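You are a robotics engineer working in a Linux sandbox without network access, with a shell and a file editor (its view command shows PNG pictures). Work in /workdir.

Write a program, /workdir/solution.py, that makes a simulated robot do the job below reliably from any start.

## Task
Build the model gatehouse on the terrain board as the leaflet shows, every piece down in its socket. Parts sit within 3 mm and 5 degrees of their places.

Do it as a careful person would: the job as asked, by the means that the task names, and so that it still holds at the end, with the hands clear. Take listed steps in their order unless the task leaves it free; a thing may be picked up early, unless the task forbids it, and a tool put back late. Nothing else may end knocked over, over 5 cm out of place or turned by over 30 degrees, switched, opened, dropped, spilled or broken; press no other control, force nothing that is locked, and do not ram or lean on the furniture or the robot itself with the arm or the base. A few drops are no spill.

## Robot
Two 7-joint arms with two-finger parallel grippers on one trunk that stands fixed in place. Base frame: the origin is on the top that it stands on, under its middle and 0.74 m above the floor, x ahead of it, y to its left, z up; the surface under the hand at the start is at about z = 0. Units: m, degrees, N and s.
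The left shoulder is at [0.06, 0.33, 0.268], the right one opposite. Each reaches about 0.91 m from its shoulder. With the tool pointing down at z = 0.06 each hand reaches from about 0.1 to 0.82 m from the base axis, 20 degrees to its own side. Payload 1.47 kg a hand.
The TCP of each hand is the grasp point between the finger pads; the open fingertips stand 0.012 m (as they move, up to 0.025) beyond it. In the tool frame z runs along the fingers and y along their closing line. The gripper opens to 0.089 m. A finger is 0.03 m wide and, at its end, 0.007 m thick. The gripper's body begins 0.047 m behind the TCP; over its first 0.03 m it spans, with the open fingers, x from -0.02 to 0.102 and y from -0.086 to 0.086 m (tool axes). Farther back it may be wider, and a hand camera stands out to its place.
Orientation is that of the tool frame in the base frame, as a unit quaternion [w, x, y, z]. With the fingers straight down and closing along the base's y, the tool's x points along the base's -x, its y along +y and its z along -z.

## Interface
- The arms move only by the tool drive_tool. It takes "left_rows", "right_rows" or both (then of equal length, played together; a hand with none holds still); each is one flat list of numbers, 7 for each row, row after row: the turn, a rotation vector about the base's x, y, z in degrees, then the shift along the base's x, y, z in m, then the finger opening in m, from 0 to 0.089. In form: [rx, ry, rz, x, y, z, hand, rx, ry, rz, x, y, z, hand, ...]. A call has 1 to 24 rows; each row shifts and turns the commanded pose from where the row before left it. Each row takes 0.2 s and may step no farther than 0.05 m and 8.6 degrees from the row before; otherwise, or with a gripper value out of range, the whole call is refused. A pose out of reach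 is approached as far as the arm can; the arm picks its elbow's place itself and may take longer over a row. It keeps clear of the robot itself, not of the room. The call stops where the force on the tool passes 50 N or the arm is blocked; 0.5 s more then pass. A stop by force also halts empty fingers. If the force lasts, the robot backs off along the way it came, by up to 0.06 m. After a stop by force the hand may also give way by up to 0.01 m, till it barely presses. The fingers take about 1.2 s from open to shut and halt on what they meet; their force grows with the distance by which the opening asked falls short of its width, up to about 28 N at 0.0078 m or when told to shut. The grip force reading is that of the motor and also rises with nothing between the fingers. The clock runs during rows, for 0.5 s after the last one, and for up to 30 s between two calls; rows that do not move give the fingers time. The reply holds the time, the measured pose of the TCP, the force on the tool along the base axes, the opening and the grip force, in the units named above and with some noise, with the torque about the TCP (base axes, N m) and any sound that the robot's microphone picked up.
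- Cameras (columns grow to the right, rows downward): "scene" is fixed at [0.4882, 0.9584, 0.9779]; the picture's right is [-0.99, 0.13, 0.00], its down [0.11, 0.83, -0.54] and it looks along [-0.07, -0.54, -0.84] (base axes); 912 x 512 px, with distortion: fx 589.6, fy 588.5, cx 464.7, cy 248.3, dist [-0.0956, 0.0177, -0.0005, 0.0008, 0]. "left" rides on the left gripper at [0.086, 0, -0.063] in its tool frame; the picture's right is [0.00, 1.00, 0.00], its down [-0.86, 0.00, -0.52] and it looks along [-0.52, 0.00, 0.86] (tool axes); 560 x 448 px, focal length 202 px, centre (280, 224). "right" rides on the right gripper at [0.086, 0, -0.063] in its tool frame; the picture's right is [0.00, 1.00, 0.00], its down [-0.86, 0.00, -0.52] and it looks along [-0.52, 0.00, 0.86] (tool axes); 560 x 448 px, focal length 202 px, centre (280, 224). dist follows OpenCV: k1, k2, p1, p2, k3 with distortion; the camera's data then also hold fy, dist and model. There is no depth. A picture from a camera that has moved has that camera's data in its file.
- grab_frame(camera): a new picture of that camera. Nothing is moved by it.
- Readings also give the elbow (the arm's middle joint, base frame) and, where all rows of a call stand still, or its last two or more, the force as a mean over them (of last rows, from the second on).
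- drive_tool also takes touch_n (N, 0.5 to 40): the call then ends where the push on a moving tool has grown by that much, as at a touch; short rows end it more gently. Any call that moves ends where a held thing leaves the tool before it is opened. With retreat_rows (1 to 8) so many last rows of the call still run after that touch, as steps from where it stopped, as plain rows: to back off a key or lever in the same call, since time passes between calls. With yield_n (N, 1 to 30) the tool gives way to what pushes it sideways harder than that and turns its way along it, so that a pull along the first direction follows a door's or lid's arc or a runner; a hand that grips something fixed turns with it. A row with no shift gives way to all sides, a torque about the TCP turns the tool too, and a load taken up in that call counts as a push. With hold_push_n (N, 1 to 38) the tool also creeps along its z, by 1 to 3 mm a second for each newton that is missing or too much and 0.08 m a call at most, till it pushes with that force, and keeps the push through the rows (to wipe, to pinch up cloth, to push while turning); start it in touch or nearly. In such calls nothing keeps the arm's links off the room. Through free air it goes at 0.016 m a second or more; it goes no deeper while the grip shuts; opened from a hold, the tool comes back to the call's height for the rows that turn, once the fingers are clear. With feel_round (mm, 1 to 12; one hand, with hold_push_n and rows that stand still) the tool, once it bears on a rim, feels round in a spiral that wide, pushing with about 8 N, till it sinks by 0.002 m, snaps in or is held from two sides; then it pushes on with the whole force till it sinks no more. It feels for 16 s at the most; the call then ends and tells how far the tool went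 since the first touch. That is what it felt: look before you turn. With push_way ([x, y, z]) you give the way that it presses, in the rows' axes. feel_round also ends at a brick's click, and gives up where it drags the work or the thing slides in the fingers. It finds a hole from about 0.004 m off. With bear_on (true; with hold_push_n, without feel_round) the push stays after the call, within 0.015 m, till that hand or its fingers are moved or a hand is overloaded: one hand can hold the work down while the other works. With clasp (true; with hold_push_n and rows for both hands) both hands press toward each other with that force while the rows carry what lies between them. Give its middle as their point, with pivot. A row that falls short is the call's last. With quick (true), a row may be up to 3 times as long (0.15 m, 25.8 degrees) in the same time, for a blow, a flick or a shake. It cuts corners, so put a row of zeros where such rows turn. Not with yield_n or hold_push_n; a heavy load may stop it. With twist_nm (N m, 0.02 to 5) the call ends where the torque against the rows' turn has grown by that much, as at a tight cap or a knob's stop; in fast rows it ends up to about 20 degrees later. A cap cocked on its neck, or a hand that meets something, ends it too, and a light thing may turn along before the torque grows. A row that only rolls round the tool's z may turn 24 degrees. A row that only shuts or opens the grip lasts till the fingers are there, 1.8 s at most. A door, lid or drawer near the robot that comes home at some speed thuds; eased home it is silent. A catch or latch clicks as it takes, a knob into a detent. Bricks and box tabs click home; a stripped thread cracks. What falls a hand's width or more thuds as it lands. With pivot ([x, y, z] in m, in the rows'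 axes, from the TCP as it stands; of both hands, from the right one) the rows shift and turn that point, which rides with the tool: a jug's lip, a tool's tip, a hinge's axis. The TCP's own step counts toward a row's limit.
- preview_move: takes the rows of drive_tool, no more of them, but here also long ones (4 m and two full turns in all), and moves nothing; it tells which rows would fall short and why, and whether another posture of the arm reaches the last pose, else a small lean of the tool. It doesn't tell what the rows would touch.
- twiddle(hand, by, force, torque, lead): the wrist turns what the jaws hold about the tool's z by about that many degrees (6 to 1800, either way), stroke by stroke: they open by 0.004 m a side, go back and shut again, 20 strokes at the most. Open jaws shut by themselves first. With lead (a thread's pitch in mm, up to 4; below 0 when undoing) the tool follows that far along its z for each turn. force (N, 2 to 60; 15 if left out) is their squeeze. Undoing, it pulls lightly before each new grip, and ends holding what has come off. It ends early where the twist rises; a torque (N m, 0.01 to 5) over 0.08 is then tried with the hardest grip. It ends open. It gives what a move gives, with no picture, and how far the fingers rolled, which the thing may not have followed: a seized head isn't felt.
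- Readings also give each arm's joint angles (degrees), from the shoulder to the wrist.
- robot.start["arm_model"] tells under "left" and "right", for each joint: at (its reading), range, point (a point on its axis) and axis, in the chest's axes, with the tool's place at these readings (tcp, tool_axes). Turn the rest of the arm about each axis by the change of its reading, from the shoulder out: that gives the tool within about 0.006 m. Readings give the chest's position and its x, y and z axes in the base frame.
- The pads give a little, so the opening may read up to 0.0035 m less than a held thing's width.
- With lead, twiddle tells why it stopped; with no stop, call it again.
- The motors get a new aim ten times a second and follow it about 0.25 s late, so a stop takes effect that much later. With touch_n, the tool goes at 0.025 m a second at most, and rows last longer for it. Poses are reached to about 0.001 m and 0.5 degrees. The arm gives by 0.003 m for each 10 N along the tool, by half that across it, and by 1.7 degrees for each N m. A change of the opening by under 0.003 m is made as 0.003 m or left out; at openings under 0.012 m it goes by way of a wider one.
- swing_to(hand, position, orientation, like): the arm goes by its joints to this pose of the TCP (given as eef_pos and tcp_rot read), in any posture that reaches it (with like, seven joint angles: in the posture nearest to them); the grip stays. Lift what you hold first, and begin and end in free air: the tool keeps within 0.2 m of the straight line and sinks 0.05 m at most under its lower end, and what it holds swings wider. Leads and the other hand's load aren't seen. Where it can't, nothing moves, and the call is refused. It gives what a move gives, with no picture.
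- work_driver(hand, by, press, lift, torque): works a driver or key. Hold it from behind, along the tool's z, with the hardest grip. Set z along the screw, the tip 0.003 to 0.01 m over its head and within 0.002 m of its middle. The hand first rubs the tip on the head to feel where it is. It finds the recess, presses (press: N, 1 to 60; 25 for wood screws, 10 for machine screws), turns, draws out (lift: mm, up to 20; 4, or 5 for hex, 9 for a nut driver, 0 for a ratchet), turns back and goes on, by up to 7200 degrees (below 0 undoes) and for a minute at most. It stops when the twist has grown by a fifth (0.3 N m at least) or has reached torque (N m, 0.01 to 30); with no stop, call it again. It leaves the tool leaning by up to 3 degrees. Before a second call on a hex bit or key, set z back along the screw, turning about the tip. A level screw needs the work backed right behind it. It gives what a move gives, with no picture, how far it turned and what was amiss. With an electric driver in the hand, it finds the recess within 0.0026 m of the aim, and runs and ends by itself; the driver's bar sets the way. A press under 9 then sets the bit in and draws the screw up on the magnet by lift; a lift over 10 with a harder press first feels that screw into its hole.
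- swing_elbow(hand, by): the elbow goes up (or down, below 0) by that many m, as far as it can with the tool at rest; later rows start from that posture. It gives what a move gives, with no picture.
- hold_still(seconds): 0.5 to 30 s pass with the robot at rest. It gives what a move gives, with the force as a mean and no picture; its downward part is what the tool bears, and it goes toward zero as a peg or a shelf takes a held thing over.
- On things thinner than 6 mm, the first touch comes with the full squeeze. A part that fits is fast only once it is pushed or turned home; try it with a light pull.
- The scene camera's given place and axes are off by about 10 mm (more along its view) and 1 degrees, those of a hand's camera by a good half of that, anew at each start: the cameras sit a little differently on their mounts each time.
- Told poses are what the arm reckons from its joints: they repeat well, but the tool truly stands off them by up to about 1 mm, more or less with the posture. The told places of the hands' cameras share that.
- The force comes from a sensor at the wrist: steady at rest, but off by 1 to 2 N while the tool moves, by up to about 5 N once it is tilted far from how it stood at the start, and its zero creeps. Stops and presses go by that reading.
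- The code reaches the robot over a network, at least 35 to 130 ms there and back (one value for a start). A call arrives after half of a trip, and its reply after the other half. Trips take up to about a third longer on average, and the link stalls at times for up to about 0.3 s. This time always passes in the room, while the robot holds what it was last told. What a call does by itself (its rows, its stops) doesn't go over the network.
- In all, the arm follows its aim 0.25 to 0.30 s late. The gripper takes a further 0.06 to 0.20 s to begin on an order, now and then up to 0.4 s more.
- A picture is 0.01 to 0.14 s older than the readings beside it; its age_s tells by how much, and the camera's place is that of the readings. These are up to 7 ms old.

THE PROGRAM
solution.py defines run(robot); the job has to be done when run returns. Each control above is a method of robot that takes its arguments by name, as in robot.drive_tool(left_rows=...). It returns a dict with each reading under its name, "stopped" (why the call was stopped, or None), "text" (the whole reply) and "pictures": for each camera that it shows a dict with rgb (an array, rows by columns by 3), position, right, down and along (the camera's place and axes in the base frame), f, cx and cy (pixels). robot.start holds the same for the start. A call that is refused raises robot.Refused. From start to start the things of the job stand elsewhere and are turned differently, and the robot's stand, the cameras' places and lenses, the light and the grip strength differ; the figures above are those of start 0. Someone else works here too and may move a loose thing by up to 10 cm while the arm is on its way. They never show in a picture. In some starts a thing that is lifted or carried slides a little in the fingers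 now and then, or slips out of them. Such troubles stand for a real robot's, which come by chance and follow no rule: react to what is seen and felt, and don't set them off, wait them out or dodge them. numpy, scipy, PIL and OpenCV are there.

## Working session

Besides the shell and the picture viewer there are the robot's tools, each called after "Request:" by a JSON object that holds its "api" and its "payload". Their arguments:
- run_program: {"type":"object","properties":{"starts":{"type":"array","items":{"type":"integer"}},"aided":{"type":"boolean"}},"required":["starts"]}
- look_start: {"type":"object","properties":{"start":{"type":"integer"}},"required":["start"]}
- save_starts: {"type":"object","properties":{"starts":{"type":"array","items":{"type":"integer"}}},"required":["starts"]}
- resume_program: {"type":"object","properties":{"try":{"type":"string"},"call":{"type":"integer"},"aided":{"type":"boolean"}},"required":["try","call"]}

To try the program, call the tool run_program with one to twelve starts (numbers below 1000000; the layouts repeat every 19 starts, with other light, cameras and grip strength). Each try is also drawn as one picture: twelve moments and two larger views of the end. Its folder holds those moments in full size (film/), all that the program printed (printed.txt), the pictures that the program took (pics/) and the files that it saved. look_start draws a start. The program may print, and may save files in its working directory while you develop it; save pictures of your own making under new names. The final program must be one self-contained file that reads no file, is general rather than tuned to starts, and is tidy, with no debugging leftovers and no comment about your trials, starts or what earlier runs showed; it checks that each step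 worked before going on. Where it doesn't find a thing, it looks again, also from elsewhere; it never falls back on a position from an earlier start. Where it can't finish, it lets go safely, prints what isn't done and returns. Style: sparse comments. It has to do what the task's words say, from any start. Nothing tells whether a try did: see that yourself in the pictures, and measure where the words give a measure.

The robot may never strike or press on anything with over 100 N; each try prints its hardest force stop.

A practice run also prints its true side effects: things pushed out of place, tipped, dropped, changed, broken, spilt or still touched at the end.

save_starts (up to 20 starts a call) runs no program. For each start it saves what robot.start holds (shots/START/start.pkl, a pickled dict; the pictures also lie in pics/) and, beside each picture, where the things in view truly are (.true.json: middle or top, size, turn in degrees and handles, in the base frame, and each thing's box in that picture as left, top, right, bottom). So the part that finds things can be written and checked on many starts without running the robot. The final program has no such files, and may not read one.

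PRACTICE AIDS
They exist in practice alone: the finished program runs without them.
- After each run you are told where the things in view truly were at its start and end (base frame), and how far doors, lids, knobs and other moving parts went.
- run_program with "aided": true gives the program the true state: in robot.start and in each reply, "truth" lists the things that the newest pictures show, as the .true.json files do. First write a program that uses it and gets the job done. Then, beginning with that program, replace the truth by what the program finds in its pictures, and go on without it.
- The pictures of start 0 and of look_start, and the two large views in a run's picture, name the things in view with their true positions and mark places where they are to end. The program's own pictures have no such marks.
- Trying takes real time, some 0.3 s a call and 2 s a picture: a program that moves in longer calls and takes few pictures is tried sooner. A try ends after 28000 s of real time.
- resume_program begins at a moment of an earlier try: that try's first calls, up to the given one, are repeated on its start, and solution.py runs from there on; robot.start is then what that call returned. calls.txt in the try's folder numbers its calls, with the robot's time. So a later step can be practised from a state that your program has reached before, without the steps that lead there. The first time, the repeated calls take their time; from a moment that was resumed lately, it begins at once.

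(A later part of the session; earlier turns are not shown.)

Request:
{"api": "run_program", "payload": {"starts": [50,51,53,55,57,60], "aided": true}}

```text
start 50: the program ran to its end; ended at 920 s after 500 calls; force stops 0; side effects: none; picture: runs/036_start50/film.png
truly, at the start (base frame, m): grey tower storey middle [0.348, 0.223, 0.029], turned -161.0 degrees; grey tower storey middle [0.48, -0.168, 0.029], turned 22.0 degrees; beige tower storey middle [0.206, 0.416, 0.024], turned 164.0 degrees; beige tower storey middle [0.229, -0.426, 0.024], turned 48.0 degrees; beige tower storey middle [0.441, -0.44, 0.024], turned -17.0 degrees; battlement middle [0.504, -0.007, 0.015], turned -44.0 degrees; yellow banner middle [0.212, 0.348, 0.039], turned 173.0 degrees; red roof middle [0.557, -0.309, 0.029], turned -27.0 degrees; gate arch middle [0.303, 0.353, 0.035], turned 44.0 degrees; portcullis middle [0.136, 0.129, 0.044], turned -106.0 degrees; curtain wall middle [0.189, 0.23, 0.027], turned -97.0 degrees; curtain wall middle [0.352, -0.513, 0.027], turned -21.0 degrees; wooden bridge middle [0.384, -0.244, 0.009], turned -66.0 degrees; treasure chest middle [0.324, -0.342, 0.014], turned 87.0 degrees; terrain board middle [0.315, -0.05, 0.011], turned -90.0 degrees; gatehouse leaflet middle [0.686, -0.031, 0.133], turned -82.0 degrees
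truly, at the end (base frame, m): grey tower storey middle [0.305, -0.118, 0.044], turned -180.0 degrees; grey tower storey middle [0.305, 0.018, 0.044], turned -179.0 degrees; beige tower storey middle [0.305, -0.118, 0.129], turned 90.0 degrees; beige tower storey middle [0.304, -0.118, 0.089], turned -180.0 degrees; beige tower storey middle [0.305, 0.018, 0.089], turned 91.0 degrees; battlement middle [0.305, 0.018, 0.12], turned -179.0 degrees; yellow banner middle [0.305, 0.018, 0.153], turned 91.0 degrees; red roof middle [0.305, -0.118, 0.174], turned 0.0 degrees; gate arch middle [0.305, -0.05, 0.05], turned 91.0 degrees; portcullis middle [0.305, -0.05, 0.062], turned -89.0 degrees; curtain wall middle [0.373, -0.118, 0.041], turned 90.0 degrees; curtain wall middle [0.373, 0.018, 0.041], turned 90.0 degrees; wooden bridge middle [0.253, -0.051, 0.027], turned 90.0 degrees; treasure chest middle [0.38, -0.05, 0.028], turned 90.0 degrees
All pieces are in their sockets.
rim hits 0 feels 3 slides 4 placed 14 views 123 calls 379 time 920.0 real 1214 cpu 190 MB 423

start 51: the program ran to its end; ended at 983 s after 553 calls; force stops 0; side effects: none; picture: runs/036_start51/film.png
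truly, at the start (base frame, m): grey tower storey middle [0.217, 0.328, 0.029], turned 95.0 degrees; grey tower storey middle [0.603, -0.338, 0.029], turned -108.0 degrees; beige tower storey middle [0.394, 0.133, 0.024], turned -41.0 degrees; beige tower storey middle [0.291, -0.355, 0.024], turned 101.0 degrees; beige tower storey middle [0.502, -0.087, 0.024], turned 125.0 degrees; battlement middle [0.376, 0.299, 0.015], turned 166.0 degrees; red roof middle [0.408, -0.363, 0.029], turned 11.0 degrees; gate arch middle [0.488, 0.026, 0.035], turned 86.0 degrees; portcullis middle [0.194, 0.146, 0.044], turned -84.0 degrees; curtain wall middle [0.279, 0.241, 0.027], turned -144.0 degrees; curtain wall middle [0.219, -0.392, 0.027], turned -4.0 degrees; wooden bridge middle [0.246, -0.244, 0.009], turned -114.0 degrees; treasure chest middle [0.529, -0.199, 0.014], turned -176.0 degrees; terrain board middle [0.315, -0.05, 0.011], turned -90.0 degrees; gatehouse leaflet middle [0.673, -0.039, 0.133], turned -93.0 degrees; slotted block middle [0.195, 0.146, 0.012], turned -84.0 degrees
truly, at the end (base frame, m): grey tower storey middle [0.304, -0.118, 0.044], turned 90.0 degrees; grey tower storey middle [0.305, 0.018, 0.044], turned -90.0 degrees; beige tower storey middle [0.305, 0.017, 0.089], turned -90.0 degrees; beige tower storey middle [0.304, -0.118, 0.129], turned 0.0 degrees; beige tower storey middle [0.304, -0.118, 0.089], turned 0.0 degrees; battlement middle [0.306, 0.018, 0.12], turned 0.0 degrees; yellow banner middle [0.306, 0.017, 0.153], turned -90.0 degrees; red roof middle [0.304, -0.118, 0.174], turned 90.0 degrees; gate arch middle [0.305, -0.05, 0.05], turned -90.0 degrees; portcullis middle [0.306, -0.05, 0.062], turned -90.0 degrees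; curtain wall middle [0.374, 0.018, 0.041], turned 90.0 degrees; curtain wall middle [0.373, -0.119, 0.041], turned -90.0 degrees; wooden bridge middle [0.253, -0.05, 0.027], turned 90.0 degrees; treasure chest middle [0.381, -0.05, 0.028], turned 90.0 degrees
Trouble: the beige storey is not where it was.
All pieces are in their sockets.
rim hits 0 feels 2 slides 1 placed 14 views 135 calls 420 time 983.2 real 1218 cpu 182 MB 419

start 53: the program ran to its end; ended at 1253 s after 702 calls; force stops 0; side effects: none; picture: runs/036_start53/film.png
truly, at the start (base frame, m): grey tower storey middle [0.136, 0.531, 0.029], turned 27.0 degrees; grey tower storey middle [0.064, -0.191, 0.029], turned -92.0 degrees; beige tower storey middle [0.395, 0.396, 0.024], turned -46.0 degrees; beige tower storey middle [0.337, -0.085, 0.024], turned 151.0 degrees; beige tower storey middle [0.431, -0.026, 0.024], turned -81.0 degrees; battlement middle [0.437, 0.296, 0.015], turned -49.0 degrees; yellow banner middle [0.176, 0.328, 0.039], turned 173.0 degrees; red roof middle [0.447, 0.152, 0.029], turned 160.0 degrees; gate arch middle [0.259, 0.333, 0.035], turned -170.0 degrees; portcullis middle [0.273, 0.44, 0.044], turned -115.0 degrees; curtain wall middle [0.316, 0.557, 0.027], turned 105.0 degrees; curtain wall middle [0.497, -0.177, 0.027], turned -100.0 degrees; wooden bridge middle [0.215, -0.134, 0.009], turned 8.0 degrees; treasure chest middle [0.105, 0.173, 0.014], turned 145.0 degrees; gatehouse leaflet middle [0.63, 0.153, 0.133], turned -100.0 degrees; terrain board middle [0.265, 0.15, 0.011], turned -90.0 degrees
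truly, at the end (base frame, m): grey tower storey middle [0.255, 0.217, 0.044], turned -90.0 degrees; grey tower storey middle [0.256, 0.082, 0.044], turned 90.0 degrees; beige tower storey middle [0.255, 0.082, 0.129], turned -90.0 degrees; beige tower storey middle [0.255, 0.218, 0.089], turned 0.0 degrees; beige tower storey middle [0.255, 0.082, 0.089], turned -90.0 degrees; battlement middle [0.256, 0.218, 0.12], turned 0.0 degrees; yellow banner middle [0.256, 0.218, 0.153], turned 90.0 degrees; red roof middle [0.255, 0.082, 0.174], turned 0.0 degrees; gate arch middle [0.256, 0.149, 0.05], turned 90.0 degrees; portcullis middle [0.256, 0.149, 0.062], turned -90.0 degrees; curtain wall middle [0.323, 0.082, 0.041], turned 90.0 degrees; curtain wall middle [0.324, 0.218, 0.041], turned 90.0 degrees; wooden bridge middle [0.202, 0.15, 0.027], turned 90.0 degrees; treasure chest middle [0.33, 0.15, 0.028], turned 91.0 degrees
Trouble: the beige storey is not where it was.
Trouble: there is no clear way.
Trouble: there is no clear way.
Trouble: there is no clear way.
All pieces are in their sockets.
rim hits 0 feels 2 slides 3 placed 14 views 163 calls 541 time 1253.4 real 1484 cpu 203 MB 414

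start 55: the program ran to its end; ended at 921 s after 528 calls; force stops 0; side effects: none; picture: runs/036_start55/film.png
truly, at the start (base frame, m): grey tower storey middle [0.413, 0.312, 0.029], turned -18.0 degrees; grey tower storey middle [0.375, -0.159, 0.029], turned -28.0 degrees; beige tower storey middle [0.489, 0.485, 0.024], turned 180.0 degrees; beige tower storey middle [0.359, -0.291, 0.024], turned 150.0 degrees; beige tower storey middle [0.478, 0.052, 0.024], turned 163.0 degrees; battlement middle [0.175, 0.392, 0.015], turned -166.0 degrees; yellow banner middle [0.501, 0.147, 0.039], turned -102.0 degrees; red roof middle [0.482, -0.096, 0.029], turned -71.0 degrees; gate arch middle [0.241, 0.26, 0.035], turned -26.0 degrees; portcullis middle [0.281, 0.374, 0.044], turned -78.0 degrees; curtain wall middle [0.496, 0.216, 0.027], turned -106.0 degrees; curtain wall middle [0.491, -0.308, 0.027], turned 15.0 degrees; wooden bridge middle [0.281, -0.213, 0.009], turned 167.0 degrees; treasure chest middle [0.057, -0.221, 0.014], turned 11.0 degrees; slotted block middle [0.282, 0.374, 0.012], turned -78.0 degrees; gatehouse leaflet middle [0.692, 0.021, 0.133], turned -94.0 degrees
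truly, at the end (base frame, m): grey tower storey middle [0.306, 0.117, 0.044], turned 90.0 degrees; grey tower storey middle [0.306, -0.018, 0.044], turned -90.0 degrees; beige tower storey middle [0.306, -0.018, 0.089], turned -180.0 degrees; beige tower storey middle [0.306, -0.018, 0.129], turned 90.0 degrees; beige tower storey middle [0.306, 0.117, 0.089], turned -1.0 degrees; battlement middle [0.306, 0.116, 0.12], turned -90.0 degrees; yellow banner middle [0.306, 0.116, 0.153], turned 91.0 degrees; red roof middle [0.307, -0.018, 0.174], turned -180.0 degrees; gate arch middle [0.305, 0.049, 0.05], turned 90.0 degrees; portcullis middle [0.306, 0.049, 0.062], turned -90.0 degrees; curtain wall middle [0.373, -0.019, 0.041], turned -90.0 degrees; curtain wall middle [0.373, 0.118, 0.041], turned -90.0 degrees; wooden bridge middle [0.253, 0.05, 0.027], turned 89.0 degrees; treasure chest middle [0.38, 0.05, 0.028], turned 90.0 degrees
All pieces are in their sockets.
rim hits 2 feels 3 slides 3 placed 14 views 129 calls 401 time 921.4 real 1170 cpu 126 MB 446

start 57: the program ran to its end; ended at 1095 s after 665 calls; force stops 0; side effects: none; picture: runs/036_start57/film.png
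truly, at the start (base frame, m): grey tower storey middle [0.363, 0.5, 0.029], turned 62.0 degrees; grey tower storey middle [0.524, 0.164, 0.029], turned 70.0 degrees; beige tower storey middle [0.504, 0.676, 0.024], turned -56.0 degrees; beige tower storey middle [0.248, 0.186, 0.024], turned 107.0 degrees; beige tower storey middle [0.374, -0.001, 0.024], turned 143.0 degrees; battlement middle [0.654, 0.382, 0.015], turned 35.0 degrees; yellow banner middle [0.69, 0.57, 0.039], turned 20.0 degrees; red roof middle [0.129, 0.146, 0.029], turned 118.0 degrees; gate arch middle [0.617, 0.477, 0.035], turned 6.0 degrees; portcullis middle [0.479, 0.534, 0.044], turned -122.0 degrees; curtain wall middle [0.523, 0.427, 0.027], turned 32.0 degrees; curtain wall middle [0.063, 0.068, 0.027], turned 91.0 degrees; wooden bridge middle [0.587, 0.233, 0.009], turned -36.0 degrees; treasure chest middle [0.467, 0.06, 0.014], turned 154.0 degrees; masking tape middle [0.375, -0.304, 0.013], turned -120.0 degrees; sanding block middle [0.191, -0.346, 0.015], turned -145.0 degrees
truly, at the end (base frame, m): grey tower storey middle [0.441, 0.362, 0.044], turned 45.0 degrees; grey tower storey middle [0.345, 0.267, 0.044], turned -136.0 degrees; beige tower storey middle [0.441, 0.362, 0.089], turned -135.0 degrees; beige tower storey middle [0.344, 0.267, 0.129], turned 135.0 degrees; beige tower storey middle [0.344, 0.267, 0.089], turned 134.0 degrees; battlement middle [0.441, 0.363, 0.12], turned -135.0 degrees; yellow banner middle [0.441, 0.363, 0.153], turned -134.0 degrees; red roof middle [0.345, 0.266, 0.174], turned 134.0 degrees; gate arch middle [0.393, 0.314, 0.05], turned 45.0 degrees; portcullis middle [0.393, 0.314, 0.062], turned -135.0 degrees; curtain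 wall middle [0.489, 0.315, 0.041], turned 45.0 degrees; curtain wall middle [0.393, 0.219, 0.041], turned 45.0 degrees; wooden bridge middle [0.356, 0.352, 0.027], turned 45.0 degrees; treasure chest middle [0.445, 0.261, 0.028], turned 45.0 degrees; masking tape middle [0.375, -0.304, 0.013], turned -120.0 degrees; gatehouse leaflet middle [0.657, 0.038, 0.133], turned -138.0 degrees
Trouble: the grey storey slipped out of the fingers.
Trouble: the banner slipped out of the fingers.
Trouble: the board is not where it was.
Trouble: the banner sits badly in the fingers.
All pieces are in their sockets.
rim hits 1 feels 1 slides 10 placed 14 views 167 calls 500 time 1095.0 real 1272 cpu 181 MB 427

start 60: the program ran to its end; ended at 941 s after 529 calls; force stops 0; side effects: none; picture: runs/036_start60/film.png
truly, at the start (base frame, m): grey tower storey middle [0.573, 0.233, 0.029], turned 123.0 degrees; grey tower storey middle [0.269, -0.055, 0.029], turned 152.0 degrees; beige tower storey middle [0.579, 0.55, 0.024], turned 80.0 degrees; beige tower storey middle [0.158, -0.04, 0.024], turned 146.0 degrees; battlement middle [0.718, 0.258, 0.015], turned 166.0 degrees; yellow banner middle [0.592, 0.401, 0.039], turned -128.0 degrees; red roof middle [0.192, -0.273, 0.029], turned 160.0 degrees; gate arch middle [0.514, 0.302, 0.035], turned 105.0 degrees; portcullis middle [0.486, 0.402, 0.044], turned -110.0 degrees; curtain wall middle [0.63, 0.497, 0.027], turned -36.0 degrees; curtain wall middle [0.078, -0.095, 0.027], turned -136.0 degrees; wooden bridge middle [0.214, -0.171, 0.009], turned -37.0 degrees; treasure chest middle [0.004, -0.132, 0.014], turned 86.0 degrees; slotted block middle [0.487, 0.402, 0.012], turned -110.0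 degrees; terrain board middle [0.329, 0.166, 0.011], turned -135.0 degrees; gatehouse leaflet middle [0.611, -0.023, 0.133], turned -137.0 degrees
truly, at the end (base frame, m): grey tower storey middle [0.274, 0.125, 0.044], turned 45.0 degrees; grey tower storey middle [0.37, 0.222, 0.044], turned -135.0 degrees; beige tower storey middle [0.274, 0.124, 0.089], turned 45.0 degrees; beige tower storey middle [0.275, 0.124, 0.129], turned -135.0 degrees; beige tower storey middle [0.37, 0.222, 0.089], turned 45.0 degrees; battlement middle [0.37, 0.222, 0.12], turned 135.0 degrees; yellow banner middle [0.37, 0.221, 0.153], turned -136.0 degrees; red roof middle [0.275, 0.124, 0.174], turned 45.0 degrees; gate arch middle [0.321, 0.173, 0.05], turned -135.0 degrees; portcullis middle [0.321, 0.173, 0.062], turned 45.0 degrees; curtain wall middle [0.322, 0.078, 0.041], turned -135.0 degrees; curtain wall middle [0.418, 0.173, 0.041], turned -135.0 degrees; wooden bridge middle [0.285, 0.21, 0.027], turned 46.0 degrees; treasure chest middle [0.374, 0.12, 0.028], turned -135.0 degrees; gatehouse leaflet middle [0.611, -0.023, 0.133], turned -137.0 degrees; masking tape middle [0.304, -0.445, 0.013], turned -120.0 degrees
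Trouble: there is no clear way.
All pieces are in their sockets.
rim hits 0 feels 1 slides 4 placed 14 views 127 calls 404 time 940.6 real 1143 cpu 166 MB 417
```

```bash
cd /workdir && for r in 53 60; do echo == $r; grep -v -e "model moved" -e "seated" -e "STOPPED.*as much" runs/036_start$r/notes.txt | grep -B7 -A3 "no clear way" | cut -c1-210; done | head -90
```

```text
== 53
  picture 119 right
  sees bridge True [-0.2, -0.2, 0.0] -0.1 0.79
  drive [-0.6, -0.4, -80.0] miss [-0.3, -0.1, -0.4] [0.2, 0.1, -0.0] F [0.1, 0.3, -0.2] w 58.5 
  picture 120 right
  sees bridge True [-0.2, 0.3, 0.0] 0.1 0.83
  drive [-0.0, 0.4, -25.4] miss [-0.6, 0.1, -0.1] [-0.3, -0.0, -0.2] F [0.1, 0.4, 0.0] w 58.5 
  drive [0.0, 0.0, 110.0] miss [-0.2, -0.4, -0.2] [0.0, 0.0, 0.2] F [0.1, 0.4, -0.3] w 40.0 
! place Trouble there is no clear way
  picture 121 right
  held SLID [-0.3, -0.1, -1.5] [0.0, 1.9, 0.1] ev [0.84, 0.84] true-fit [-1.2, -0.1, 0.7] zspan 1.0
  drive [-0.0, 0.3, -86.0] miss [-0.5, -0.2, 0.2] [-0.1, -0.2, -0.2] F [0.0, 0.1, -0.3] w 40.0 
--
  picture 129 right
  sees bridge True [-0.0, 0.2, 0.0] 0.2 0.86
  drive [-0.9, -0.7, -80.1] miss [-0.3, -0.1, 0.3] [0.1, 0.1, -0.3] F [-0.1, 0.1, -0.3] w 58.0 
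  picture 130 right
  sees bridge True [0.3, 0.8, 0.0] -0.0 0.83
  drive [0.4, 0.7, -26.1] miss [0.0, 0.5, 0.2] [0.2, 0.0, -0.2] F [0.1, 0.1, -0.1] w 58.0 
  drive [0.0, 0.0, 110.0] miss [-0.5, -0.3, -0.2] [0.0, 0.0, 0.0] F [0.4, 0.1, -0.6] w 40.0 
! place Trouble there is no clear way
  picture 131 right
  held kept [-0.1, -0.1, 0.3] [-0.0, 0.1, 0.1] ev [0.82, 0.88] true-fit [0.5, 0.0, -0.3] zspan 0.0
  drive [0.2, -0.5, -85.2] miss [-0.1, 0.0, -0.4] [-0.2, 0.2, 0.2] F [0.4, 0.0, -0.3] w 40.0 
--
  picture 140 right
  sees bridge True [-0.2, -0.3, 0.0] -0.1 0.84
  drive [-0.1, -0.4, -110.4] miss [-0.0, -0.0, -0.5] [-0.1, -0.2, 0.1] F [0.6, 0.1, -0.1] w 58.0 
  picture 141 right
  sees bridge True [0.3, 0.2, 0.0] 0.1 0.85
  drive [0.1, 0.0, -25.3] miss [0.1, 0.5, -0.6] [-0.2, 0.2, 0.0] F [0.7, 0.0, -0.1] w 58.0 
  drive [0.0, 0.0, 140.0] miss [0.4, 0.0, 0.6] [-0.0, -0.0, -0.2] F [0.3, 0.0, -0.3] w 40.0 
! place Trouble there is no clear way
  picture 142 right
  held kept [-0.1, 0.1, 0.0] [0.0, 0.3, -0.0] ev [0.85, 0.86] true-fit [-1.0, 0.3, -0.7] zspan 0.0
  drive [-0.3, -0.2, -86.0] miss [0.2, -0.2, -0.1] [-0.0, 0.2, 0.2] F [0.8, 0.2, -0.6] w 40.0 
== 60
  held kept [-0.1, -0.1, -0.2] [0.0, 0.1, 0.0] ev [0.87, 0.44] true-fit [1.0, 0.1, 0.3] zspan -0.0
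  drive [-0.0, 0.1, -18.4] miss [0.4, -0.5, 1.5] [-0.1, 0.0, -0.2] F [-0.2, 1.1, 0.9] w 26.1 TOUCH
  picture 100 left
  held kept [-0.2, -0.1, -0.3] [0.0, 0.0, -0.0] ev [0.79, 0.24] true-fit [0.3, 0.0, -0.0] zspan 0.0
  drive [16.0, -16.2, 59.3] miss [-0.0, 0.8, 0.5] [-0.0, -0.1, -0.0] F [-0.2, 1.0, -0.1] w 33.9 
  picture 101 left
STEP 12 roof t=753 left cost 1.7 at [0.19, -0.27, 0.03] grasp [-0.0, -1.7, 26.6] z [0.0, 0.26, -0.97] final True
! take Trouble there is no clear way
  picture 102 left
  picture 103 left
  picture 104 left
```

```bash
cd /workdir && grep -v -e "STOPPED.*as much" runs/036_start57/notes.txt | grep -B28 -A22 "board is not where" | cut -c1-200 | head -70
```

```text
  seated 2 True views 2 merit 0.68
  seated 3 True views 2 merit 0.74
  seated 9 True views 2 merit 0.80
  seated 10 True views 2 merit 0.79
  picture 115 left
  model moved [-0.3, 0.8, 0.0] 0.1 rest [0.0, 0.0, -0.9] [-0.3, 0.1, -0.0] ev 0.84
  seated 4 True views 2 merit 0.61
  picture 116 left
  model moved [-0.3, 0.2, 0.0] 0.1 rest [-0.0, -0.0, -1.4] [-0.1, 0.1, 0.0] ev 0.78
  seated 6 True views 2 merit 0.59
  seated 8 True views 2 merit 0.69
  picture 117 left
  model moved [1.3, -0.6, 0.0] -0.1 rest [0.0, -0.0, 0.1] [-0.1, -0.1, -0.0] ev 0.75
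  seated 5 True views 2 merit 0.63
  seated 7 True views 2 merit 0.76
  done inspect
STEP 11 banner t=789 left cost 6.7 at [0.67, 0.61, 0.01] grasp [0.0, 25.1, 49.5] z [-0.0, -1.0, -0.0] final True
  picture 118 left
  sees banner True [0.3, -0.9, 0.0] -0.3 0.76
  drive [0.2, -0.2, -80.7] miss [-0.4, 0.4, 0.5] [0.1, -0.1, -0.3] F [-0.2, 0.6, -0.6] w 44.0 
  picture 119 left
  sees banner True [0.3, 0.1, 0.0] -0.1 0.79
  drive [1.3, -2.0, -25.8] miss [0.5, -0.6, -0.0] [0.0, 0.0, -0.1] F [0.0, 0.8, -0.2] w 44.0 
  drive [0.0, 0.0, -10.0] miss [-0.2, 0.1, 4.0] [0.0, 0.0, 0.0] F [-0.4, 0.4, 0.2] w 44.0 TOUCH
  drive [-0.0, 0.1, 1.3] miss [-0.1, 0.0, -0.6] [0.1, -0.1, 0.0] F [-0.3, 0.7, -0.5] w 44.0 
  drive [0.0, 0.0, 120.0] miss [-0.5, 0.4, -0.4] [0.0, 0.0, 0.0] F [-0.2, 0.8, -0.6] w 26.0 
  picture 120 left
  held kept [0.2, 0.1, -0.0] [0.0, -0.4, 0.0] ev [0.88, 0.58] true-fit [2.9, 0.7, 1.8] zspan -0.0
! place Trouble the board is not where it was
  picture 121 left
  held kept [0.0, 0.2, -0.1] [-0.0, -0.1, 0.0] ev [0.85, 0.87] true-fit [2.7, -0.2, 0.6] zspan -58.0
  drive [-0.3, 0.3, -99.7] miss [-0.3, -0.1, 0.3] [-0.2, 0.0, -0.1] F [0.0, 0.4, -0.6] w 26.0 
  picture 122 left
  held kept [0.0, 0.2, 0.1] [-0.0, -0.0, -0.0] ev [0.83, 0.85] true-fit [2.2, -0.2, 0.3] zspan -58.0
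  drive [0.2, 0.1, -33.4] miss [-0.3, -0.0, 8.6] [-0.2, -0.1, -0.1] F [-0.1, 0.8, 0.0] w 26.0 TOUCH
  drive [1.1, 0.1, 115.0] miss [0.2, 0.0, 0.8] [0.1, -0.0, -0.0] F [0.5, 0.2, -0.3] w 34.0 
  picture 123 left
  sees banner True [-0.0, -0.6, 0.0] -0.3 0.8
  done set_down
  done put_aside
  picture 124 left
  model moved [0.1, -0.5, 0.0] 0.1 rest [-0.0, -0.0, -1.0] [-0.1, 0.2, -0.0] ev 0.8
  picture 125 left
  model moved [-0.4, 0.1, 0.0] -0.1 rest [-0.0, 0.0, -0.4] [-0.3, -0.1, 0.0] ev 0.85
  seated 0 False views 2 merit 0.60
  seated 1 True views 2 merit 0.76
  seated 2 True views 2 merit 0.70
  seated 3 True views 2 merit 0.73
  seated 9 True views 2 merit 0.84
  seated 10 True views 2 merit 0.80
  picture 126 left
```

```bash
cd /workdir && ls && wc -l src/* && cat build.py
```

```text
__pycache__
all.py
ba.py
base.py
base18.txt
build.py
cal8.pkl
callof.py
caps.txt
cu.py
cu2.py
cu3.py
dev.py
dims.py
dims2.py
e1.py
e2.py
edit.py
ex.py
exp_b5.py
exp_cfg.py
exp_cfg_drop.py
exp_go.py
exp_head.py
exp_ins.py
fix8.pkl
held_all.pkl
held_stats.pkl
hull.py
kin.py
l5.pkl
leaf.py
leaf2.py
lib.py
mem.py
n.sh
new18.txt
o1.txt
o2.txt
old
ortho0.py
ov.py
pics
refit.py
runs
seat_stats.pkl
shots
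slips.py
solution.py
src
src_bak_0011
src_bak_0040
src_bak_0200
src_bak_0500
src_bak_1135
src_bak_2200
src_bak_2234
start0
t1.py
t10.py
t11.py
t12.py
t13.py
t14.py
t15.py
t16.py
t17.py
t18.py
t19.py
t2.py
t20.py
t21.py
t22.py
t23.py
t24.py
t25.py
t26.py
t27.py
t28.py
t29.py
t3.py
t30.py
t31.py
t32.py
t33.py
t34.py
t35.py
t36.py
t37.py
t38.py
t39.py
t4.py
t40.py
t41.py
t42.py
t43.py
t44.py
t45.py
t46.py
t47.py
t48.py
t49.py
t5.py
t50.py
t51.py
t52.py
t53.py
t54.py
t55.py
t56.py
t57.py
t58.py
t6.py
t7.py
t8.py
t9.py
tail_arm.py
tail_dbg.py
tail_drop.py
tail_grip.py
tail_log.py
tail_self.py
tail_survey.py
tr.py
v
vis0.py
votes.pkl
   173 src/a_head.py
   126 src/b_arm.py
   159 src/c_kit.py
   274 src/d_vision.py
   182 src/e_motion.py
   550 src/f_survey.py
   199 src/g_plan.py
   382 src/h_build.py
  2045 total
import sys,lib
s=lib.source()
for f in sys.argv[1:]: s+=open(f).read()
open('/workdir/solution.py','w').write(s.rstrip()+'\n')
compile(s,'x','exec');print(len(s.splitlines()),'lines')
```

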